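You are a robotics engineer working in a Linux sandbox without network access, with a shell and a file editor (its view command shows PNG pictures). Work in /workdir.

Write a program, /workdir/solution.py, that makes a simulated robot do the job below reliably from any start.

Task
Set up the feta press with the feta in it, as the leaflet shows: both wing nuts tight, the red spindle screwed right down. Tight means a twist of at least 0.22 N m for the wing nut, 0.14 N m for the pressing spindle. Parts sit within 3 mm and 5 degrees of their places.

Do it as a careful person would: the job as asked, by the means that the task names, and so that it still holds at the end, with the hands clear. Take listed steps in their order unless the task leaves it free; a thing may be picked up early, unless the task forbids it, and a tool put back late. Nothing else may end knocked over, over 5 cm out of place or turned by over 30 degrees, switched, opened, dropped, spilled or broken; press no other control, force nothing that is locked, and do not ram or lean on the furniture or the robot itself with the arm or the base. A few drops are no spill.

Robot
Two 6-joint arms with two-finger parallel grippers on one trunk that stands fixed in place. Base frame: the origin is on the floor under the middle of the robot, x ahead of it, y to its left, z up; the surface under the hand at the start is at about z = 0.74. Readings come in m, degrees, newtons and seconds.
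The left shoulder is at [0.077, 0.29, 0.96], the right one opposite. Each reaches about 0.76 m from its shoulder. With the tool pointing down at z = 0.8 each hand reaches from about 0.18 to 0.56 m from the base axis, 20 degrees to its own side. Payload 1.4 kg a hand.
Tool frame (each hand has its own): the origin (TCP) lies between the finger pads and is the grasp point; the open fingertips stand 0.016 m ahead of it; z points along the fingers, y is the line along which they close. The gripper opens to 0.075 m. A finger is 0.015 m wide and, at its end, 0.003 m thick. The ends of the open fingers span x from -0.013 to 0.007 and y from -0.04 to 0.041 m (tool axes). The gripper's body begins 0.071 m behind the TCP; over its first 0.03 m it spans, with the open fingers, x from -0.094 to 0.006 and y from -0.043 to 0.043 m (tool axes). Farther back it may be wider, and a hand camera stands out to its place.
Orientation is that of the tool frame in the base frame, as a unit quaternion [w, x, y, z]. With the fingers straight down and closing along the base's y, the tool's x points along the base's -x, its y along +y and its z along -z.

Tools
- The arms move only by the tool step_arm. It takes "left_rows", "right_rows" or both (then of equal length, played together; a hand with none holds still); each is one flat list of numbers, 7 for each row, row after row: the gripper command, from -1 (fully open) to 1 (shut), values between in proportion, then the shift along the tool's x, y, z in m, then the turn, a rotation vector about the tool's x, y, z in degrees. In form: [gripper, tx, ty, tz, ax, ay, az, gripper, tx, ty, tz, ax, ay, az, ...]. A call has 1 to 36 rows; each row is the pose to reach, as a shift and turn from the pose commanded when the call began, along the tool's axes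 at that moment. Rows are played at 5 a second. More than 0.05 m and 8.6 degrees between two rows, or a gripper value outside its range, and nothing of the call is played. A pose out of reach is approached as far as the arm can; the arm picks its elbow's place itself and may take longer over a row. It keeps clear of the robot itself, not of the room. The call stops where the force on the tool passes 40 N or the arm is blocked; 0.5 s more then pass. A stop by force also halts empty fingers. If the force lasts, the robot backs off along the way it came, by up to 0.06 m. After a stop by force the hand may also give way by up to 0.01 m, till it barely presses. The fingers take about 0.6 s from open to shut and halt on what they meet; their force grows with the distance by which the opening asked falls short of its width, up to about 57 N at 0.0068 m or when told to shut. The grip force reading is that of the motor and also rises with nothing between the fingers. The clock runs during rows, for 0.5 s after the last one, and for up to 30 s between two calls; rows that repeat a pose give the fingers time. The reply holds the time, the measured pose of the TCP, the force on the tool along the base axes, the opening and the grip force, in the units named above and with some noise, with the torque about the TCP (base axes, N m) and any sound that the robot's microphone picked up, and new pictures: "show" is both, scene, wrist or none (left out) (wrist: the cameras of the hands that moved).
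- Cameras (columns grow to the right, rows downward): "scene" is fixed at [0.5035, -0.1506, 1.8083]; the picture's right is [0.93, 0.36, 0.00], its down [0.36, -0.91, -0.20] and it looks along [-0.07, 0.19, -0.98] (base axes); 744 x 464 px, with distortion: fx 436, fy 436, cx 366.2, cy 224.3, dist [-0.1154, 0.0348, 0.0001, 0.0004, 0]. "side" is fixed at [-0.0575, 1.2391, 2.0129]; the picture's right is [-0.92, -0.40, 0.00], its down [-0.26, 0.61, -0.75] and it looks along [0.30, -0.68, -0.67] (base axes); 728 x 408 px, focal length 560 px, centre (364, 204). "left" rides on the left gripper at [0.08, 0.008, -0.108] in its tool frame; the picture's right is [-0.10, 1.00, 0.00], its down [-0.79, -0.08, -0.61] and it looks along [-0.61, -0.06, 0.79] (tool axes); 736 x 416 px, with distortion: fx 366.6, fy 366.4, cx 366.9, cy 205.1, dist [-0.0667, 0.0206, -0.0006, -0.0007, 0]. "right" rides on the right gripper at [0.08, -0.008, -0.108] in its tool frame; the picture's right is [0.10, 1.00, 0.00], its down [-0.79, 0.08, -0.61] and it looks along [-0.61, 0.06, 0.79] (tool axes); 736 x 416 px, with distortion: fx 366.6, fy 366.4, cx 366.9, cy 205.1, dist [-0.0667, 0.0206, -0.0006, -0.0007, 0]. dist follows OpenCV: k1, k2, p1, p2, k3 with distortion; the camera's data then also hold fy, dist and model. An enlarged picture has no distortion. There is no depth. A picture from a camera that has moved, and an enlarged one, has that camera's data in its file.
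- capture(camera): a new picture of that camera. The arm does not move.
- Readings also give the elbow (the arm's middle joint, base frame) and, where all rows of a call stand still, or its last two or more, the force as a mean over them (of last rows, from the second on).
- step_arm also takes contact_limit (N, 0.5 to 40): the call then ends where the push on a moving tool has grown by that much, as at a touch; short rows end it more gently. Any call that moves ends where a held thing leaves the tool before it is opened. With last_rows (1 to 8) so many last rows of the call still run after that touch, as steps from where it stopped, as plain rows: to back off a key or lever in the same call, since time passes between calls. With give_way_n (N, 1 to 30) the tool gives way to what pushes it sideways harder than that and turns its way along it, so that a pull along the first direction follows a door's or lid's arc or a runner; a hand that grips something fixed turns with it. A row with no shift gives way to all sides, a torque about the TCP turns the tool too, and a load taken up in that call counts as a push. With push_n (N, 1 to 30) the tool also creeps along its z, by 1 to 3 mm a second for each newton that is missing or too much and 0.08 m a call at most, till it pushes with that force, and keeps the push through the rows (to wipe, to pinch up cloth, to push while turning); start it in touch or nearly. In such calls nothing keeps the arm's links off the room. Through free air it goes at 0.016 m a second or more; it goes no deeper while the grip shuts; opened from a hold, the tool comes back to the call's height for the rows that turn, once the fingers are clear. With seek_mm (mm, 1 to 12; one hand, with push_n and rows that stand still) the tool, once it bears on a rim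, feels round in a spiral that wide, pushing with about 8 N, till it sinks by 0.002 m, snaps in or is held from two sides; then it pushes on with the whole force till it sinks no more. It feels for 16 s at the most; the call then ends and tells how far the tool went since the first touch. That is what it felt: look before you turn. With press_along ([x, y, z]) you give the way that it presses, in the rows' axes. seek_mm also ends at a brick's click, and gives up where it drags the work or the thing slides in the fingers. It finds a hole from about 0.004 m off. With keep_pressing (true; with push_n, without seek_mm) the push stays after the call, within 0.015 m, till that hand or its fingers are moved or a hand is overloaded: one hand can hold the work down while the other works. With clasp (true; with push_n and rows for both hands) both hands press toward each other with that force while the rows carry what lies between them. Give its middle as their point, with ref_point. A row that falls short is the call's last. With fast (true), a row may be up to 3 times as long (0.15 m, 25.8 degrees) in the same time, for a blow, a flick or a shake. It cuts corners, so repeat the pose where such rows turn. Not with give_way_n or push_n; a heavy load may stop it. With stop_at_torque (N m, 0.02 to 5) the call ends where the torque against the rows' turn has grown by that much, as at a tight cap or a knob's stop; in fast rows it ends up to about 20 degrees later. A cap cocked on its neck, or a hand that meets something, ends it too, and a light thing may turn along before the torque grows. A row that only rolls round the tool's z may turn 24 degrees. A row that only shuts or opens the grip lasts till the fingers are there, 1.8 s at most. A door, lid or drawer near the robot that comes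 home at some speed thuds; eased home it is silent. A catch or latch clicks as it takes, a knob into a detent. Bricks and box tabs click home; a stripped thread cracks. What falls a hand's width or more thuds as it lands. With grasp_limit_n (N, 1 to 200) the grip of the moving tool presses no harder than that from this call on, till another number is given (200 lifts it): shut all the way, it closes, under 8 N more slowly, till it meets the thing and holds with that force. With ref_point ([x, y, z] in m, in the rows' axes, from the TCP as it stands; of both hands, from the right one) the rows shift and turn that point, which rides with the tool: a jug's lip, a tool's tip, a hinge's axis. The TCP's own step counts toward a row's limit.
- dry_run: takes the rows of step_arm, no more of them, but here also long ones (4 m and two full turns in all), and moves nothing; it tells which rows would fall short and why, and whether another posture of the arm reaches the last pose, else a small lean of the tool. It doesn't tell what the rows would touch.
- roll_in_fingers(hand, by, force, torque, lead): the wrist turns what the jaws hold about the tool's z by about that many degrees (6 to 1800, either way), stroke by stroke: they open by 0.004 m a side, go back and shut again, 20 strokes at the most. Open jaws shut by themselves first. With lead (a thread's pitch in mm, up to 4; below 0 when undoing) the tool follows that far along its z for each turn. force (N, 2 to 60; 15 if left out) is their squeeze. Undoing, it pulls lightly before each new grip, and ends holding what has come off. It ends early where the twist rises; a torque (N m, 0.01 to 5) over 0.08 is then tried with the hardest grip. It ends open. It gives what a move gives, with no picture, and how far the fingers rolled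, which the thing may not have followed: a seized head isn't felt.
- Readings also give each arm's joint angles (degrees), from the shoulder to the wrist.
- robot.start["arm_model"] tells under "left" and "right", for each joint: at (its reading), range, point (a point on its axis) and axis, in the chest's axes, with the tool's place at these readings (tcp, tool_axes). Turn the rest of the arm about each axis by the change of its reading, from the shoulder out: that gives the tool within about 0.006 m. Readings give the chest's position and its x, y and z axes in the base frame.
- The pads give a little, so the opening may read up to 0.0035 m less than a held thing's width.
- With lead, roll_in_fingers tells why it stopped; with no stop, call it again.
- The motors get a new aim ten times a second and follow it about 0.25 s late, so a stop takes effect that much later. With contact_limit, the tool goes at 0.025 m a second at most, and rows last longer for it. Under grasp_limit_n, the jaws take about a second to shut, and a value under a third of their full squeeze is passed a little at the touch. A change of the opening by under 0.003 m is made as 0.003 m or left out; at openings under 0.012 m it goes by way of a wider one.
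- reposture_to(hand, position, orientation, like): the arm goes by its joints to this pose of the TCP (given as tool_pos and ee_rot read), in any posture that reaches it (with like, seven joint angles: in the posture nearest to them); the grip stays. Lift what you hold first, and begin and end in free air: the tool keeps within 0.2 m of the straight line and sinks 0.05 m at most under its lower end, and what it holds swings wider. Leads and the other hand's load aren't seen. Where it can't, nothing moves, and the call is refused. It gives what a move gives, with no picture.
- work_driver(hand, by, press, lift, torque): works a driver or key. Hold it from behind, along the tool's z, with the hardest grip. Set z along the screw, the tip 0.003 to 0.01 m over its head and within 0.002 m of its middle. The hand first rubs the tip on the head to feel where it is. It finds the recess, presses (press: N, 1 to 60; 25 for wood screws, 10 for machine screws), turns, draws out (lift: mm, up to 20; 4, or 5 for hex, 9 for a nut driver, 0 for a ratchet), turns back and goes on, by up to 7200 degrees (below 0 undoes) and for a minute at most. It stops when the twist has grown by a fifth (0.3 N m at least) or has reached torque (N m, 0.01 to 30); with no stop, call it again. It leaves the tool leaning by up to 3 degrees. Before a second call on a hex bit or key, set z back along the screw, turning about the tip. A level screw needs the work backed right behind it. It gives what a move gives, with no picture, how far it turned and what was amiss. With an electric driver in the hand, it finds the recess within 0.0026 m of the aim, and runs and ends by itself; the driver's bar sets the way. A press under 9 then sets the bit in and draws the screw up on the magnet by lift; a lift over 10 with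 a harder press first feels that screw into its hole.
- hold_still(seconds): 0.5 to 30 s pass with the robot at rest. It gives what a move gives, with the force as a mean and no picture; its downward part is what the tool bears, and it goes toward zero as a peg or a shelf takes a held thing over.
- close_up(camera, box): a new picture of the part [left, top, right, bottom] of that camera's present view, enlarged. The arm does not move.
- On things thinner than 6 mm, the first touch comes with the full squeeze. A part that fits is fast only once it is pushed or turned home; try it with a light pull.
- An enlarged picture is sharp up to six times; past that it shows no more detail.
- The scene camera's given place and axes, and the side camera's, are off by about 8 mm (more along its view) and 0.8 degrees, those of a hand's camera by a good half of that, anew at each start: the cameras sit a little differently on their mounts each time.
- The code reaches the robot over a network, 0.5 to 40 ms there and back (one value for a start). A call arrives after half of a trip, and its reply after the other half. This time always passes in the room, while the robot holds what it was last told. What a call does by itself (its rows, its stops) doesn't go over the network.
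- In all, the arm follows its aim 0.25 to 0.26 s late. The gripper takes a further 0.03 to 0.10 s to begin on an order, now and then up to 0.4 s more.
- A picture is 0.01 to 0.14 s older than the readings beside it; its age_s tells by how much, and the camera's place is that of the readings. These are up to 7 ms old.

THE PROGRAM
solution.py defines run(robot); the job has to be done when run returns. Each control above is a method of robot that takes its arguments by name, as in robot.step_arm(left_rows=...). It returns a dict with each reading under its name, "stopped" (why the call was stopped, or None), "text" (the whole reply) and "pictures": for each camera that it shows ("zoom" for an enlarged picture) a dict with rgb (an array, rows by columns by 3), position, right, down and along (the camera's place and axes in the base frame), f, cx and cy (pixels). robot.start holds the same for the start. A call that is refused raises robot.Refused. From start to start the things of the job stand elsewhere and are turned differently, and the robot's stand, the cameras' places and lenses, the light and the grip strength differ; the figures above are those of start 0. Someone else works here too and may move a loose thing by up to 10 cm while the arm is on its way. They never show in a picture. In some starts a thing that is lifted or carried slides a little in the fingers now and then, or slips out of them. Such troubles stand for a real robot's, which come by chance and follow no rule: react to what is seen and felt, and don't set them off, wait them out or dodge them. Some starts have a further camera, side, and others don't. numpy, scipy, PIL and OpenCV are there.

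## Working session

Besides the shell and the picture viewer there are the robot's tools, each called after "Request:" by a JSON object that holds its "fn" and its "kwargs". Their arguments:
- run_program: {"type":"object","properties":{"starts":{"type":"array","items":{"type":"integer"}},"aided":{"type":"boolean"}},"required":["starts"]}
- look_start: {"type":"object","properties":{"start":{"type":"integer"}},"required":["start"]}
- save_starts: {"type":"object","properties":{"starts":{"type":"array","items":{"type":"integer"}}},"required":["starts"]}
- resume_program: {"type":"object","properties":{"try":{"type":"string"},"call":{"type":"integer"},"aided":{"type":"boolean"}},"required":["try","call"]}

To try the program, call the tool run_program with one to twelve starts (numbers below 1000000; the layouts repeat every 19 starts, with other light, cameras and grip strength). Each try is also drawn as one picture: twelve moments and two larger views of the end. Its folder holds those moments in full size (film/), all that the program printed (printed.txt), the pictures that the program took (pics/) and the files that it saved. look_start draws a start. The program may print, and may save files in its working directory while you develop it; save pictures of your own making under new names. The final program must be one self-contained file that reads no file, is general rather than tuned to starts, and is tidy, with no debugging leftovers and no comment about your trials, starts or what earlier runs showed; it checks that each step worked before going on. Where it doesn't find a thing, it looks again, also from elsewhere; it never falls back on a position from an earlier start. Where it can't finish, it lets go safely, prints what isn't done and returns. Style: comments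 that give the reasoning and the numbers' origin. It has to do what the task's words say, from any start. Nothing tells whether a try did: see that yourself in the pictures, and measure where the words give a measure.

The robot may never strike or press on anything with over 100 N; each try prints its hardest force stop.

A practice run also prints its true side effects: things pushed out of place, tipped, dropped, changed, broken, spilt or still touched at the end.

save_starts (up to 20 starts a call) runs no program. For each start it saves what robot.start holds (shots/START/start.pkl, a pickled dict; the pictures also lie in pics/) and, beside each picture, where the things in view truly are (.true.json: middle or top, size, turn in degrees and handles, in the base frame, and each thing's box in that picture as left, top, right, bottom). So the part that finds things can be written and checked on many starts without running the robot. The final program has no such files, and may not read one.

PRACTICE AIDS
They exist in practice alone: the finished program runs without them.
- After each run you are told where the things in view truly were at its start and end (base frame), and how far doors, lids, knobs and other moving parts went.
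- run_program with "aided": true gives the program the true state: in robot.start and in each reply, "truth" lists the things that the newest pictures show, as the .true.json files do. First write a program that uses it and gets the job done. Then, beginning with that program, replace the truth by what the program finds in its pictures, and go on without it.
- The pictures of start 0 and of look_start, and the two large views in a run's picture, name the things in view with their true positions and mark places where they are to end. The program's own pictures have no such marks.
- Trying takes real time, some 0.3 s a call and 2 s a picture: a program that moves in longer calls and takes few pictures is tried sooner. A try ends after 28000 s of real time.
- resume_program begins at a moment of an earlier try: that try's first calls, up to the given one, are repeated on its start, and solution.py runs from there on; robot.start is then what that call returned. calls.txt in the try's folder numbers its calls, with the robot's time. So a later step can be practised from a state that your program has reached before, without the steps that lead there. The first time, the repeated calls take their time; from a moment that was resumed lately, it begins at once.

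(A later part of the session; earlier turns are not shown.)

```bash
cd /workdir; cat dev/src/p70*.py
```

```text
# --------------------------------------------------------------------------------------
# Moving and looking
# --------------------------------------------------------------------------------------
class Trouble(Exception):
    """A step didn't work out as planned; it is worth another try."""


class Lost(Trouble):
    """A thing isn't where it was believed to be."""

    def __init__(self, thing, why="isn't where it was"):
        super().__init__(f"the {thing.kind} {why}")
        self.thing = thing


class Blocked(Trouble):
    """The arm has met something where there should be nothing."""


STRIDE, SWING = 0.04, 7.5 * DEG  # the most for one row: a little under what step_arm allows
# Out of the scene camera's way; with a load, still over the table.
PARKED = {hand: joints(hand, pose((0.1, 0.55 * s, 1.0), rot(Z, 80 * s) @ DOWN)) for hand, s in zip(HANDS, (1, -1))}
ASIDE = {hand: joints(hand, pose((0.4, 0.42 * s, 0.95), rot(Z, 30 * s) @ DOWN)) for hand, s in zip(HANDS, (1, -1))}
LANDMARKS = ("base", "green board", "tray", "drain", "mould", "feta", "plate", "tube", "bar", "spindle")
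# By how much a thing on the table may have moved: hardly, or noticeably.
STILL, NUDGED, PUSHED = spread(0, 0), spread((0.7, 0.7, 0.05), (0.03, 0.03, 0.5)), spread((10, 10, 0.5), (0.5, 0.5, 12))
SCREWED = spread((0.3, 0.3, 2), (0.5, 0.5, 15))  # a part on its thread may not have followed the fingers


def rows_apart(A, B):
    d = gap(A, B)
    return max(np.linalg.norm(d[:3]) / STRIDE, np.linalg.norm(d[3:]) / SWING)


class Rig:
    def __init__(self, robot):
        self.robot, self.world = robot, World(robot.start)
        self.arms = list(self.world.arms.values())
        self.lenses = {hand: Picture(robot.start["pictures"][hand]) for hand in HANDS}

    def call(self, control, **arguments):
        try:
            reply = getattr(self.robot, control)(**arguments)
        except self.robot.Refused as refusal:
            raise Trouble(f"{control} was refused: {refusal}") from refusal
        for arm in self.arms:
            if arm.hand + "_tool_pos" in reply:
                arm.note(reply)
        return reply

    def play(self, arm, readings, **options):
        """Leads the tool through poses, given as they should read; tells whether it was stopped. The rows
        count from the reading, not from the last command: what the arm trails by then cancels, and a stop
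        leaves nothing to track."""
        while True:
            rows, last, turn = [], arm.read, np.zeros(3)
            while readings and len(rows) < 36 * 7:
                n = max(int(np.ceil(rows_apart(last, readings[0]) / (3 if options.get("fast") else 1) - 0.05)), 1)
                last = nudge(last, gap(last, readings[0]) / n)
                readings = readings[n == 1:]
                step = inv(arm.read) @ last
                short = rotvec(step[:3, :3]) / DEG
                turn = min(short, short - 360 * unit(short), key=lambda v: np.linalg.norm(v - turn))  # on past 180 degrees
                rows += [arm.grip, *step[:3, 3], *turn]
            arm.asked = last
            stopped = self.call("step_arm", **{arm.hand + "_rows": [float(v) for v in rows]}, **options)["stopped"]
            if arm.held and arm.width < max(0.3 * arm.pinch, arm.pinch - 7 * MM):
                raise Lost(arm.held, "has slipped")
            if stopped or not readings:
                return stopped

    def move(self, arm, T, **options):
        """In a straight line to the true pose T."""
        return self.play(arm, [forward(arm.hand, arm.aim(T))[0]] * 2, **options)

    def steer(self, arm, T, within=MM):
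        """The same in free air. Friction leaves the tool off at random, by some 0.7 mm sideways and 1 mm in
        height, so it is tried again while it is off by more than within, or twice that in height."""
        for _ in range(4):
            if self.move(arm, T):
                raise Blocked("the arm was stopped on its way")
            if np.linalg.norm(gap(arm.T, T) * [1, 1, 0.5, 0.04, 0.04, 0.04]) < within:
                break

    def jaws(self, arm, width, **options):
        arm.grip = float(np.clip(1 - 2 * width / OPEN, -1, 1))
        self.play(arm, [arm.read], **options)

    def route(self, arm, goal):
        """Tool readings on the way to the joint readings goal: up, across by the joints, and down again, no
        higher than it takes to keep 15 mm clear. An empty hand also keeps above the rods' height, in case
        something has been moved; a load is carried low, in case it slips."""
        def climb(q, level):
            T = forward(arm.hand, q)[0]
            ups = np.linspace(0, max(level - T[2, 3], 0), 6)[1:]
            return [q] + [joints(arm.hand, shifted(T, up * Z)).clip(np.minimum(LOWEST, q), np.maximum(HIGHEST, q)) for up in ups]

        load = apply(arm.held.local, arm.held.shape.cloud) if arm.held else np.zeros((1, 3))
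        far = np.linalg.norm(forward(arm.hand, goal)[0][:3, 3] - arm.read[:3, 3]) > 0.08
        relief, bent, best = Relief(self.world), arm.bent(goal), None
        for level, draw_in in itertools.product(np.arange(0.91 if far and not arm.held else 0.79, 1.12, 0.03), (0, 25)):
            rise, fall = climb(arm.q, level), climb(goal, level)[::-1]
            halfway = ((rise[-1] + fall[0]) / 2 + draw_in * np.array([0, -1, 0.5, 0, 0, 0])).clip(LOWEST, HIGHEST)
            corners = rise + [halfway] + fall
            path = [q for a, b in zip(corners, corners[1:]) for q in np.linspace(a, b, int(np.abs(b - a).max() / 2.5) + 2)[1:]]
            chains = [forward(arm.hand, q + bent) for q in path]
            tools = np.array([shifted(chain[0], arm.errors[12:15]) for chain in chains])
            wrists = np.array([chain[1][3:5] for chain in chains]) - 45 * MM * Z
            lack = np.max([relief.gripper_lack(tools, arm.width, level=2), relief.lack(wrists, 2),
                           relief.lack(load @ tools[:, :3, :3].transpose(0, 2, 1) + tools[:, None, :3, 3], 2)], 0)
            lengths = np.linalg.norm(np.diff(tools[:, :3, 3], axis=0), axis=1)
            sideways = np.linalg.norm(np.diff(tools[:, :2], axis=0) * [0.1, 0.1, 0.1, 1], axis=(1, 2))
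            risk = float(np.maximum(lack[1:] + 6 * MM, 0) @ sideways)
            cost = lengths.sum() + 1e4 * risk
            if best is None or cost < best[0]:
                best = cost, path, (rise[-1], fall[0])
            if not risk:
                break
        _, path, corners = best
        readings, last = [], arm.read
        poses = [forward(arm.hand, q)[0] for q in path]
        for q, T, following in zip(path, poses, poses[1:] + [None]):
            at_corner = any(np.allclose(q, corner) for corner in corners) and rows_apart(last, T) > 0.05
            if following is None or at_corner or rows_apart(last, following) > 1:
                readings += [T] * (1 + at_corner)  # the arm trails, and would cut the corner
                last = T
        return readings + [last]

    def fly(self, arm, goal):
        if self.play(arm, self.route(arm, goal.clip(LOWEST, HIGHEST))):
            raise Blocked("the arm was stopped on its way")

    def park(self, arm):
        goal = (ASIDE if arm.held else PARKED)[arm.hand]
        if np.abs(arm.q - goal).max() > 10:
            self.fly(arm, goal)

    def travel(self, arm, goal):
        """One arm works at a time."""
        self.park(self.arms[arm is self.arms[0]])
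        self.fly(arm, goal)

    def measure(self, thing, picture, camera, *slacks, mover=None):
        """Fits the thing in the picture. True: seen and taken in. False: not there. None: out of sight.
        slacks: by how much it, or the mover that it rides on, may have moved, likeliest first; a later one
        has to fit clearly better."""
        world, mover, best = self.world, mover or thing, None
        blockers, lever = world.blockers(thing, camera), about(thing.T[:3, 3] - mover.T[:3, 3])
        for k, slack in enumerate(slacks or [STILL]):
            cov = 2 * (world.doubt(thing, camera) + lever @ slack @ lever.T)  # wide, since the filter tends to be too sure
            fit = Fit(picture, camera.T, thing.shape, thing.T, cov, blockers)
            if not fit.in_view:
                return None
            merit = fit.support + 0.4 * fit.tint - (0.05 + 3 / len(fit.sight.edge)) * k  # few edges are easily fitted by chance
            if convincing(thing.kind, fit, 0.06 if k else -0.06) and (best is None or merit > best[0]):
                best = merit, fit, slack
        if best is None:
            return False
        world.loosen(mover, best[2])
        world.accept(thing, camera, best[1])
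        return True

    def snap(self, arm):
        return Picture(self.call("capture", camera=arm.hand)["pictures"][arm.hand])

    def enlarged(self, picture, camera, points, most=4):
        """A close-up of the part of the picture that shows these points."""
        u = picture.project(apply(inv(camera.T), points))
        low, high = u.min(0) - 25, u.max(0) + 25
        size = picture.size * np.clip(((high - low) / picture.size).max(), 1 / most, 1)
        corner = np.clip((low + high - size) / 2, 0, picture.size - size)
        box = [int(v) for v in np.r_[corner, corner + size]]
        return Picture(self.call("close_up", camera=camera.kind, box=box)["pictures"]["zoom"])

    def share(self, thing, picture, camera):
        """How much of a thing's edges the picture should show."""
        return Sight(picture, camera.T, thing.shape, thing.T, self.world.blockers(thing, camera)).share

    def get_bearings(self, arm, picture, skip=None):
        """Measures whatever large things the picture shows and the filter isn't sure of, largest first."""
        for thing in sorted(self.world.all(*LANDMARKS), key=lambda t: LANDMARKS.index(t.kind)):
            unsure = np.trace(self.world.doubt(thing, arm.camera)[:3, :3]) > (1.5 * MM) ** 2
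            if unsure and thing not in (skip, arm.held) and np.linalg.norm(thing.T[:3, 3] - arm.T[:3, 3]) < 0.4:
                if self.share(thing, picture, arm.camera) > 0.45:
                    self.measure(thing, picture, arm.camera)

    def witnesses(self, picture, camera, skip=None):
        """The base and what is on it, each with how well the picture should show it, best first."""
        base = self.world.base
        members = [t for t in self.world.things if base in (t, t.parent) and t is not skip and t.kind not in ("nut", "feta")]
        worth = [self.share(t, picture, camera) * np.sqrt(t.shape.radius / base.shape.radius) * (0.5 if t.kind == "tray" else 1) for t in members]
        return sorted(zip(worth, members), key=lambda pair: -pair[0])

    def check_press(self, picture, camera, skip=None):
        """Measures the base and what is on it. Whatever is seen first tells whether it has moved."""
        base, witnesses = self.world.base, self.witnesses(picture, camera, skip)
        for k, (worth, thing) in enumerate(witnesses[:2]):
            if worth > 0.1 and self.measure(thing, picture, camera, NUDGED, PUSHED, mover=base):
                for worth, other in witnesses[k + 1:]:
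                    if worth > 0.07:
                        self.measure(other, picture, camera)
                return
        if witnesses[0][0] > 0.2:
            raise Lost(base)

    def lookout(self, arm, T):
        """A tool pose at the height of T and near it, from which the camera sees the press past the load."""
        now, relief, best = arm.T, Relief(self.world), (-np.inf, T)
        for aside in np.vstack([0 * Z, ring(0.06, 0, n=8), ring(0.12, 0, n=8)]):
            arm.T = shifted(T, aside)  # for a moment, to see what would hide what
            lack = max(relief.gripper_lack(arm.T[None], arm.width, level=2)[0], relief.lack(apply(arm.held.T, arm.held.shape.cloud), 2))
            if leeway(arm.aims(arm.T)) > 0 and lack < 0:
                worth = min(self.witnesses(self.lenses[arm.hand], arm.camera)[0][0], 0.35) - np.linalg.norm(aside)
                best = max(best, (worth, arm.T), key=lambda pair: pair[0])
        arm.T = now
        return best[1]

    def viewpoint(self, arm, point, distance, roll=0):
        """Joint readings from which the hand's camera sees the point beyond its fingertips, from as nearly
        above as may be, with the wrist about at the given roll."""
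        mount = arm.camera.local
        seen = apply(mount, distance * unit(np.array([0, -0.2, 1])))
        turns = [rot(Z, yaw) @ DOWN @ rot(Y, lean) for yaw in range(0, 360, 15) for lean in range(-45, 46, 15)]
        tools = np.array([pose(point - R @ seen, R) for R in turns])
        q, slant = arm.aims(tools), np.arccos(unit((tools @ mount)[:, :3, 3] - point)[:, 2]) / DEG
        cost = np.abs(q[:, 4]) / 60 + np.abs(q[:, 5] - roll) / 30 + (slant / 50) ** 2 + np.maximum(8 - leeway(q), 0)
        cost += 500 * np.maximum(Relief(self.world).gripper_lack(tools, arm.width, level=2) + 30 * MM, 0)
        return q[cost.argmin()]


# --------------------------------------------------------------------------------------
# Surveying the table
# --------------------------------------------------------------------------------------
LYING = spread((15, 15, 0.15), (0.08, 0.08, 5))  # a thing as first found


class Surveyor(Rig):
    def calibrate(self, arm):
        """The fingers tell how the camera is mounted; the base, seen from two sides, how the arm errs."""
        world, base = self.world, self.world.base
        fingers = Thing(world, "jaws", np.eye(4), spread(0.15, 0.2), arm)
        for roll in (-35, 35):
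            self.travel(arm, self.viewpoint(arm, apply(base.T, 30 * MM * Z), 0.32, roll))
            picture = self.snap(arm)
            fingers.shape = jaws_shape(arm.width)
            fit = Fit(picture, arm.camera.T, fingers.shape, fingers.T, world.doubt(fingers, arm.camera), [(RAIL, arm.T, MM)])
            if fit.support > 0.4:
                world.accept(fingers, arm.camera, fit)
            if not self.measure(base, picture, arm.camera):
                raise Lost(base)
            self.get_bearings(arm, picture)

    def overview(self):
        """The table as the scene camera sees it with both arms aside: whole, and three times enlarged."""
        for arm in self.arms:
            self.park(arm)
        whole = Picture(self.call("capture", camera="scene")["pictures"]["scene"])
        x0, x1, y0, y1 = WORKPLACE
        grid = np.array(list(itertools.product(np.linspace(x0, x1, 12), np.linspace(y0, y1, 24), [TABLE + 0.02])))
        u = whole.project(apply(inv(self.world.scene.T), grid))
        size = whole.size // 3
        low, high = np.clip([u.min(0), u.max(0) - size], 0, whole.size - size)
        shots = []
        for corner in itertools.product(*[np.linspace(a, b, int((b - a) / (0.92 * s)) + 2).astype(int) for a, b, s in zip(low, high, size)]):
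            if ((u > corner) & (u < corner + size)).all(1).any():
                shots.append(self.call("close_up", camera="scene", box=[int(v) for v in (*corner, *(corner + size))])["pictures"]["zoom"])
        return whole, mosaic(shots)

    def discover(self, thing, picture, camera, area=None, rests=None):
        """Puts a thing, with whatever rides on it, at the most convincing fit of its kind in the picture."""
        world, kind, before = self.world, thing.kind, (thing.T, list(self.world.things))
        group = world.group(thing)
        world.things = others = [t for t in world.things if t not in group]
        for fit in scan(world, picture, camera, kind, area or (max(WORKPLACE[0], world.edge - 0.02), *WORKPLACE[1:]), rests):
            if convincing(kind, fit) or group[1:]:
                T, doubt = world.settle(kind, level(fit.T, kind))
                if group[1:] and T[:3, 0] @ before[0][:3, 0] < 0:  # the base looks the same from both ends
                    T = T @ pose(R=rot(Z, 180))
                world.reset(thing, T, LYING + doubt)
                world.things = others + group
                if self.measure(thing, picture, camera, STILL, spread(2, 6)):
                    return True
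        world.reset(thing, before[0], LYING)
        world.things = before[1]
        return False

    def search(self, thing, near):
        """Looks for a thing with the hands' cameras: near the point first, then all over the workplace."""
        places = np.array(list(itertools.product((0.3, 0.5), np.arange(-0.35, 0.6, 0.225), [TABLE]))) + max(self.world.edge - 0.2, 0) * X
        for point in [np.r_[near[:2], TABLE], *sorted(places, key=lambda p: np.linalg.norm(p - near))]:
            arm = self.world.arms["left" if point[1] > 0 else "right"]
            if not arm.held:
                self.travel(arm, self.viewpoint(arm, point, 0.36))
                picture = self.snap(arm)
                self.get_bearings(arm, picture)
                if self.discover(thing, picture, arm.camera, (point[0] - 0.16, point[0] + 0.16, point[1] - 0.16, point[1] + 0.16)):
                    return True
        return False

    def take_stock(self, skip=None):
        """Checks on all loose things from above, and returns that picture. What isn't there is struck off."""
        world = self.world
        _, picture = self.overview()
        if skip is not world.base and skip in world.things:
            world.things.remove(skip)
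        gone = [t for t in world.all("green board", *PINCHES)
                if t.parent is None and t is not skip and self.measure(t, picture, world.scene, STILL, PUSHED) is False]
        world.things = [t for t in world.things if t not in gone or t is world.base]
        for thing in gone:
            self.discover(thing, picture, world.scene)
        return picture

    def find_again(self, thing):
        """Finds a lost thing. What has moved it may have moved others as well."""
        near = thing.T[:3, 3]
        if not (self.discover(thing, self.take_stock(thing), self.world.scene) or self.search(thing, near)):
            raise Lost(thing, "isn't to be found")

    def fixture(self, kind, T):
        """Notes a peg, cradle or holder, which the part on it hides as yet."""
        self.world.add(kind, T, spread(0.5, 0.5))

    def survey(self):
        """Finds everything that the scene camera shows. Returns all parts, found or not."""
        world = self.world
        whole, picture = self.overview()
        world.things, sought = [], []

        def find(kind, area=None, where=picture):
            sought.append(Thing(world, kind, pose((0.4, 0, TABLE)), LYING))
            return sought[-1] if self.discover(sought[-1], where, world.scene, area) else None

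        world.base = find("base") or sought[0]
        if not world.things and not self.search(world.base, world.base.T[:3, 3]):
            raise Trouble("the base isn't to be found")
        x, y = world.base.T[:2, 3]
        world.edge = find_edge(whole, world.scene.T, x - 0.12) or x - 0.2
        find("leaflet", (x + 0.15, x + 0.45, y - 0.3, y + 0.3), whole)
        find("green board", (x - 0.15, x + 0.12, y - 0.5, y + 0.5))
        # The white board hardly stands out from the table, but the tubes on its pegs tell where it is:
        # these are 100 mm apart and 95 mm from its middle, on the side away from the base.
        board = Thing(world, "white board", np.eye(4), LYING)
        fits = [fit for fit in scan(world, picture, world.scene, "tube", WORKPLACE, height=TABLE + BOARD) if convincing("tube", fit)]
        for a, b in itertools.combinations([fit.T[:3, 3] for fit in fits], 2):
            if abs(np.linalg.norm(a - b) - 0.1) < 8 * MM:
                out = unit(np.cross(a - b, Z)) * np.sign(np.cross(a - b, Z) @ (a - world.base.T[:3, 3]))
                board.local = pose(np.r_[((a + b) / 2 - 0.095 * out)[:2], TABLE], np.c_[out, np.cross(Z, out), Z])
                world.reset(board, board.local, spread((3, 3, 0.15), (0.08, 0.08, 1.5)))
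                world.things.append(board)
                self.measure(board, picture, world.scene)
                break
        else:
            find("white board", (x - 0.15, x + 0.12, y - 0.5, y + 0.5))
        for kind in ("bar", "drain", "mould", "plate", "tube", "tube", "spindle", "tray", "feta", "nut", "nut"):
            find(kind)
        for part in world.all("tube", "bar"):
            self.fixture("peg" if part.kind == "tube" else "cradle", part.T)
        for spindle in world.all("spindle"):
            x, y = apply(spindle.T, 20 * MM * Z)[:2]
            if not find("holder", (x - 0.07, x + 0.07, y - 0.07, y + 0.07)) and spindle.T[2, 2] > 0.9:
                self.fixture("holder", pose((x, y, TABLE + BOARD)))
        return [thing for thing in sought if thing.kind in PINCHES]
```

```bash
cd /workdir; cat dev/src/p80*.py dev/src/p82*.py
```

```text
# --------------------------------------------------------------------------------------
# Taking and putting
# --------------------------------------------------------------------------------------
def in_fingers(arm, thing, mm, degrees):
    """A covariance of nudges of a thing, given about the TCP and along the tool's axes."""
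    A = about(thing.T[:3, 3] - arm.T[:3, 3]) @ turned(arm.T[:3, :3])
    return A @ spread(mm, degrees) @ A.T


def misfit(thing, seat):
    """How far a thing lies from its seat: sideways, upward, and in degrees."""
    d = gap(seat.T, thing.T)
    turn = angle_between(seat.T[:3, 2], thing.T[:3, 2]) if thing.kind == "tube" else np.linalg.norm(d[3:]) / DEG
    return np.linalg.norm(d[:2]), d[2], turn


def sits(thing, seat):
    aside, above, turn = misfit(thing, seat)
    return aside < seat.within and above < 2.5 * MM and turn < 4


def on_thread(thing):
    """Whether this is a nut that stands on a rod, or the spindle in its bush."""
    if thing.kind not in THREADS or getattr(thing.parent, "kind", None) != "base":
        return False
    x, y, z = thing.local[:3, 3]
    return np.hypot(abs(x) - ROD_X * (thing.kind == "nut"), y) < 3 * MM and z < THREADS[thing.kind].mouth + MM and thing.local[2, 2] > 0.99


class Hands(Surveyor):
    def look_at(self, arm, thing, *slacks, picture=None):
        """Measures the thing with the arm's camera, enlarged if it is small in the picture."""
        picture = picture or self.snap(arm)
        self.get_bearings(arm, picture, thing)
        seen = self.measure(thing, picture, arm.camera, *slacks)
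        points = apply(thing.T, thing.shape.points)
        if seen is not None and (np.ptp(picture.project(apply(inv(arm.camera.T), points)), axis=0) < 0.45 * picture.size).all():
            seen = self.measure(thing, self.enlarged(picture, arm.camera, points), arm.camera, *([] if seen else slacks))
        return seen

    def inspect(self, thing):
        """A close look, from the hand on its side."""
        arm = self.world.arms["left" if thing.T[1, 3] > 0 else "right"]
        self.travel(arm, self.viewpoint(arm, apply(thing.T, thing.shape.middle), 0.24))
        if not self.look_at(arm, thing, spread(2, 2), PUSHED + spread(4, 5)):
            raise Lost(thing)

    def approach(self, arm, thing, grasp, width):
        """Brings the open fingers round the thing, looking again as they get near."""
        def tool(back):
            return moved(thing.T @ grasp, back=back)

        def room(by):
            return way_in(Relief(self.world, self.world.group(thing)), tool(0)[None], opened(width, by))[0]

        def look():
            picture = self.snap(arm)
            if base in (thing, thing.parent):
                self.check_press(picture, arm.camera, thing if thing.parent else None)
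            slacks = (STILL, SCREWED) if on_thread(thing) else (NUDGED, PUSHED + spread(0, 4))
            if thing is not base and not self.look_at(arm, thing, *slacks, picture=picture):
                raise Lost(thing)
            if room(NARROW) > 3 * MM or leeway(arm.aim(tool(0))) < -2:
                raise Trouble(f"the {thing.kind} lies otherwise than planned")

        base, above = self.world.base, moved(tool(BACK_OFF), up=35 * MM)
        self.travel(arm, arm.aim(moved(above, up=max(Relief(self.world).gripper_lack(above[None], arm.width)[0], 0))))
        look()
        self.jaws(arm, opened(width, NARROW if room(WIDE) > 0 else WIDE), grasp_limit_n=200)  # a limit would slow them
        self.steer(arm, tool(25 * MM), 1.5 * MM)
        look()
        self.steer(arm, tool(20 * MM))
        if self.move(arm, tool(0), contact_limit=5) and np.linalg.norm(gap(arm.T, tool(0))[:3]) > 2.5 * MM:
            self.move(arm, tool(BACK_OFF))
            raise Trouble(f"the fingers met something on their way to the {thing.kind}")
        self.steer(arm, tool(0))

    def grip(self, arm, thing, width, force):
        """The pads give, so the opening may read 3.5 mm less than the width."""
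        self.jaws(arm, 0, grasp_limit_n=force)
        if not max(width - 5 * MM, 0.4 * MM) < arm.width < width + 3 * MM:
            self.let_go(arm, width)
            raise Trouble(f"the fingers missed the {thing.kind}")

    def take(self, arm, thing, grasp, width):
        self.approach(arm, thing, grasp, width)
        self.grip(arm, thing, width, SQUEEZE.get(thing.kind, 30))
        # The pads have centred the thing and set it square between them.
        off = gap(np.eye(4), inv(arm.T) @ thing.T @ grasp) * [1, 0, 1, 0, 1, 0]
        self.world.reset(thing, arm.T @ nudge(np.eye(4), off) @ inv(grasp), in_fingers(arm, thing, (0.8, 0.5, 0.8), (1, 1.5, 1)), arm)
        arm.held, arm.pinch = thing, arm.width
        self.move(arm, moved(arm.T, up=LIFT))
        self.check_hold(arm)

    def check_hold(self, arm, picture=None):
        """Measures how the load sits in the fingers, where it may have slid or turned."""
        thing = arm.held
        firm, slid = in_fingers(arm, thing, 0.3, 0.4), in_fingers(arm, thing, (4, 1, 4), (8 if thing.kind == "nut" else 3, 12, 3))
        if not self.look_at(arm, thing, firm, slid, picture=picture):
            raise Lost(thing, "isn't in the fingers as it was")

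    def let_go(self, arm, width):
        """Opens the jaws no wider than needed, and backs off."""
        arm.held = None
        self.jaws(arm, opened(width, NARROW))
        self.move(arm, moved(arm.T, back=BACK_OFF))

    def lower(self, arm, by, limit):
        """Straight down by so much, or to a touch; tells whether it touched."""
        return self.move(arm, moved(arm.T, up=-by), contact_limit=limit)

    def hover(self, arm, seat):
        """Carries the load to just above where it enters its seat. Till the press has been seen, the load stays above its rods."""
        thing = arm.held

        def tool(up):
            return moved(seat.T @ inv(thing.local), up=up)

        clear = max(seat.entry + 35 * MM, TABLE + ROD_TOP + HOVER - seat.T[2, 3]) if seat.on else 35 * MM
        self.travel(arm, arm.aim(self.lookout(arm, tool(clear)) if seat.on else tool(clear)))
        self.check_aim(arm, seat)
        if leeway(arm.aim(tool(0))) < -2:
            raise Trouble(f"the place of the {thing.kind} is out of reach")
        if np.linalg.norm(gap(arm.T, tool(clear))[:2]) > 8 * MM:
            self.travel(arm, arm.aim(tool(clear)))
        self.steer(arm, tool(seat.entry + HOVER))
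        self.check_aim(arm, seat)

    def check_aim(self, arm, seat):
        picture = self.snap(arm)
        if seat.on:
            self.check_press(picture, arm.camera)
        self.check_hold(arm, picture)

    def insert(self, arm, seat):
        """Lowers the load into its seat, or as near as the fingers can follow it."""
        thing = arm.held
        soft = thing.kind == "feta"

        def tool(up):
            return moved(seat.T @ inv(thing.local), up=up)

        def short():
            return misfit(thing, seat)[1] - fall

        fall = np.clip(way_in(Relief(self.world), tool(0)[None], opened(arm.pinch, NARROW))[0], 0, seat.fall)
        beyond = 0 if fall else 1.5 * MM
        for _ in range(5):
            self.steer(arm, tool(seat.entry + 3 * MM), (0.5 if seat.on else 2) * MM)
            self.lower(arm, short() + beyond, 3 if soft else 4)
            if not soft and short() > 2.5 * MM and abs(short() + fall - seat.entry) < 4 * MM:  # on the rim: feel for the way in
                self.play(arm, [arm.read] * 2, push_n=4, seek_mm=4, press_along=[float(v) for v in -arm.read[2, :3]])
            if not soft and short() > 2.5 * MM:
                self.lower(arm, short() + beyond, 8)
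            if short() < 2.5 * MM:
                break
            if seat.on and short() + fall < seat.entry - 6 * MM:  # it found the way in, but jammed: next time straight from there
                self.world.loosen(self.world.base, spread((1.5, 1.5, 0), (0, 0, 0.3)))
                self.world.tie(thing, seat.on, seat.T, spread((0.6, 0.6, 1000), 90))
            self.move(arm, moved(arm.T, up=seat.entry + HOVER - misfit(thing, seat)[1]))
            self.check_aim(arm, seat)
        else:
            raise Trouble(f"the {thing.kind} doesn't go down into its place")
        # Its guides leave it some play; the plays of the parts on each other would add up to too much.
        for _ in range(3 if seat.on is self.world.base and thing.kind in ("tray", "drain") else 0):
            self.check_aim(arm, seat)
            if misfit(thing, seat)[0] < 0.6 * seat.within:
                break
            self.move(arm, moved(arm.T, up=3 * MM))
            self.steer(arm, tool(fall + 2 * MM), 0.5 * MM)
            self.lower(arm, short() + beyond, 4)

    def release(self, arm, seat):
        """Lets go, and looks where the load has come to rest."""
        world, thing = self.world, arm.held
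        ends = shifted(seat.ends if seat.on is None else seat.T, gap(seat.T, thing.T)[:3] * [1, 1, 0] * (seat.on is None))
        if seat.on:
            world.reset(thing, ends, spread((1, 1, 0.5), (0.4, 0.4, 1)), world.base)
        else:
            world.attach(thing, None, spread((1.5, 1.5, 1), (1, 1, 3)))
            thing.local = ends
        self.let_go(arm, arm.pinch)
        picture = self.snap(arm)
        if seat.on:
            self.check_press(picture, arm.camera, thing)
        if self.look_at(arm, thing, STILL, spread(6, 6), picture=picture) is False:
            raise Lost(thing, "isn't where it was put")

    def fetch(self, thing, seats):
        """Brings a thing above one of the seats, with new grips on the way if need be. Returns the arm and that seat."""
        known = []
        for _ in range(10):
            leg = next_leg(self.world, thing, seats, known)
            if leg is None and not isinstance(thing.parent, Arm):
                self.inspect(thing)
                leg = next_leg(self.world, thing, seats)
            if leg is None:
                raise Trouble(f"there is no way to bring the {thing.kind} to its place")
            arm, grasp, width, seat = leg
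            known = [] if seat in seats or arm.held else [seat]
            if not arm.held:
                self.take(arm, thing, grasp, width)
                continue
            self.hover(arm, seat)
            if seat in seats:
                return arm, seat
            self.insert(arm, seat)
            self.release(arm, seat)
        raise Trouble(f"no grip on the {thing.kind} would do")

    def shed(self, arm):
        """Sets down whatever is in the fingers on a free place, feeling for the table."""
        thing = arm.held
        if arm.width > max(0.3 * arm.pinch, MM):
            arm.pinch = 0.0
            seats = free_seats(self.world, Relief(self.world), thing.kind, [arm.T[:3, 3]], 100)
            costs = [strain(arm, (seat.T @ inv(thing.local))[None], 60 * MM)[0] for seat in seats]
            if np.isfinite(costs).any():
                self.travel(arm, arm.aim(moved(seats[np.argmin(costs)].T @ inv(thing.local), up=60 * MM)))
            self.lower(arm, arm.T[2, 3] - TABLE, 4)
        self.world.attach(thing, None, STILL)
        self.let_go(arm, OPEN)


# --------------------------------------------------------------------------------------
# Dragging the base within reach
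# --------------------------------------------------------------------------------------
# A hand can give a nut half a turn up to 0.44 m from its swing axis, and with a slight lean up to 0.475 m.
EASY_REACH, FULL_REACH = 0.42, 0.46
SKID = 0.11  # torque over force of the base's friction, in m, as its turn under a sideways pull shows
LEGS, STEPS = 2, 6  # a pull has two straight legs, since a thing led by one point can't go sideways at once
FOOTPRINT = np.array([x + 1j * y for x in np.linspace(-110, 110, 9) for y in np.linspace(-62.5, 62.5, 5) if abs(x) > 100 or abs(y) > 60]) * MM


def flat(T):
    """Place and heading on the table, each as a complex number."""
    return complex(*T[:2, 3]), unit(T[:2, 0]) @ [1, 1j]


def stretch(place, heading):
    """How far the less handy of the rods is from the swing axis nearer to it."""
    return np.max([np.min([abs(place + side * ROD_X * heading - complex(*hip[:2])) for hip in HIP.values()], 0) for side in (1, -1)], 0)


def trail(T, side, pulls):
    """Places and headings that the base goes through, for each row of pulls on one of its rods."""
    place, heading = flat(T)
    rod, heading, track = place + side * ROD_X * heading, np.full(len(pulls), heading), []
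    for step in np.repeat(pulls / STEPS, STEPS, axis=1).T:
        rod = rod + step
        heading = heading * np.exp(1j * side * ROD_X * (step / heading).imag / (SKID ** 2 + ROD_X ** 2))
        track.append([rod - side * ROD_X * heading, heading])
    return np.transpose(track, (1, 2, 0))


def best_pull(world, relief, side):
    """The cost and the base's poses of the shortest pull that brings both rods well within reach. The base
    keeps 10 mm from the boards and overhangs the table by 20 mm at most."""
    free = (relief.height < TABLE + 3 * MM).astype("u1")
    room = relief.CELL * (cv2.distanceTransform(free, cv2.DIST_L2, 5) - cv2.distanceTransform(1 - free, cv2.DIST_L2, 5))

    def crowding(places, headings):
        outline = places[..., None] + headings[..., None] * FOOTPRINT
        gaps = np.minimum(room.take(relief.cells(np.stack([outline.real, outline.imag], -1))) - 10 * MM, outline.real - world.edge + 20 * MM)
        return np.maximum(-gaps.min(-1), 0)

    rng, T = np.random.default_rng(), world.base.T
    now, pulls = crowding(*np.array(flat(T))[:, None]), np.zeros((1, LEGS))
    for scatter in (0.08, 0.03, 0.01):
        pulls = pulls[rng.integers(len(pulls), size=4000)] + scatter * rng.normal(size=(4000, LEGS, 2)) @ [1, 1j]
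        places, headings = trail(T, side, pulls)
        crowded, turned_by = crowding(places, headings), np.angle(headings[:, -1] / flat(T)[1])
        costs = ((np.maximum(stretch(places[:, -1], headings[:, -1]) - EASY_REACH, 0) / 0.015) ** 2 + np.abs(pulls).sum(1) / 0.1 + (turned_by / (30 * DEG)) ** 2
                 + (np.maximum(crowded.max(1) - now, 0) / (4 * MM)) ** 2 + crowded[:, -1] / (10 * MM))
        best, pulls = costs.argmin(), pulls[np.argsort(costs)[:40]]
    return costs[best], [pose((p.real, p.imag, T[2, 3]), rot(Z, np.angle(h) / DEG)) for p, h in zip(places[best], headings[best])]


def plan_drag(world):
    """The arm, grasp and width, and the base's poses, for the best pull. The fingers take a rod, or the tube on it,
    low enough for the press not to tip."""
    base, *riders = group = world.group(world.base)
    relief, plans = Relief(world, group), []
    cloud = np.vstack([base.shape.cloud] + [apply(t.local, t.shape.cloud) for t in riders])
    for side in (1, -1):
        cost, poses = best_pull(world, relief, side)
        grasps, widths, _ = (column[side * grasps_of("base")[0][:, 0, 3] > 0] for column in grasps_of("base"))
        if any(t.kind == "tube" and side * t.local[0, 3] > 0 for t in riders):
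            widths = np.full(len(grasps), PINCHES["tube"][0][2] * MM)
        for arm in world.arms.values():
            if not arm.held:
                costs = np.max([take_costs(arm, relief, T @ grasps, widths, cost) for T in [base.T] + poses[2::3]], 0)
                plans += [(costs[k], arm, grasps[k], widths[k], poses) for k in np.flatnonzero(np.isfinite(costs))]
    for _, arm, grasp, width, poses in sorted(plans, key=lambda plan: plan[0]):
        if all(clears(moved(grasp, back=back), width + WIDE, cloud, 2 * MM) for back in (0, BACK_OFF / 2, BACK_OFF)):
            return arm, grasp, width, poses
    raise Trouble("no hand can take hold of the base")


class Hauler(Hands):
    def drag(self):
        world, base = self.world, self.world.base
        arm, grasp, width, poses = plan_drag(world)
        planned = base.T
        self.approach(arm, base, grasp, width)
        if np.linalg.norm(gap(planned, base.T) * [1, 1, 0, 0, 0, 0.1]) > 8 * MM:
            self.move(arm, moved(arm.T, back=BACK_OFF))
            return
        self.grip(arm, base, width, SQUEEZE["base"])
        wound = np.zeros(6)  # the soft arm trails its command by up to 30 mm, and would spring on when it lets go
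        for T in poses:
            if self.move(arm, T @ grasp, contact_limit=20):
                wound *= 0
                break
            wound += gap(arm.read, arm.asked)
        self.play(arm, [nudge(arm.read, -wound)] * 2)
        rod = about(T[:3, 3] - (T @ grasp)[:3, 3])
        world.reset(base, shifted(T, gap(T @ grasp, arm.T)[:3] * [1, 1, 0]), rod @ spread((3, 3, 0.15), (0.08, 0.08, 8)) @ rod.T)
        self.let_go(arm, width + NARROW)
        self.look_over_press(arm)

    def look_over_press(self, arm, roll=0):
        self.travel(arm, self.viewpoint(arm, apply(self.world.base.T, 50 * MM * Z), 0.3, roll))
        picture = self.snap(arm)
        self.check_press(picture, arm.camera)
        return picture

    def bring_within_reach(self):
        for _ in range(4):
            if stretch(*flat(self.world.base.T)) < FULL_REACH:
                break
            self.drag()
```

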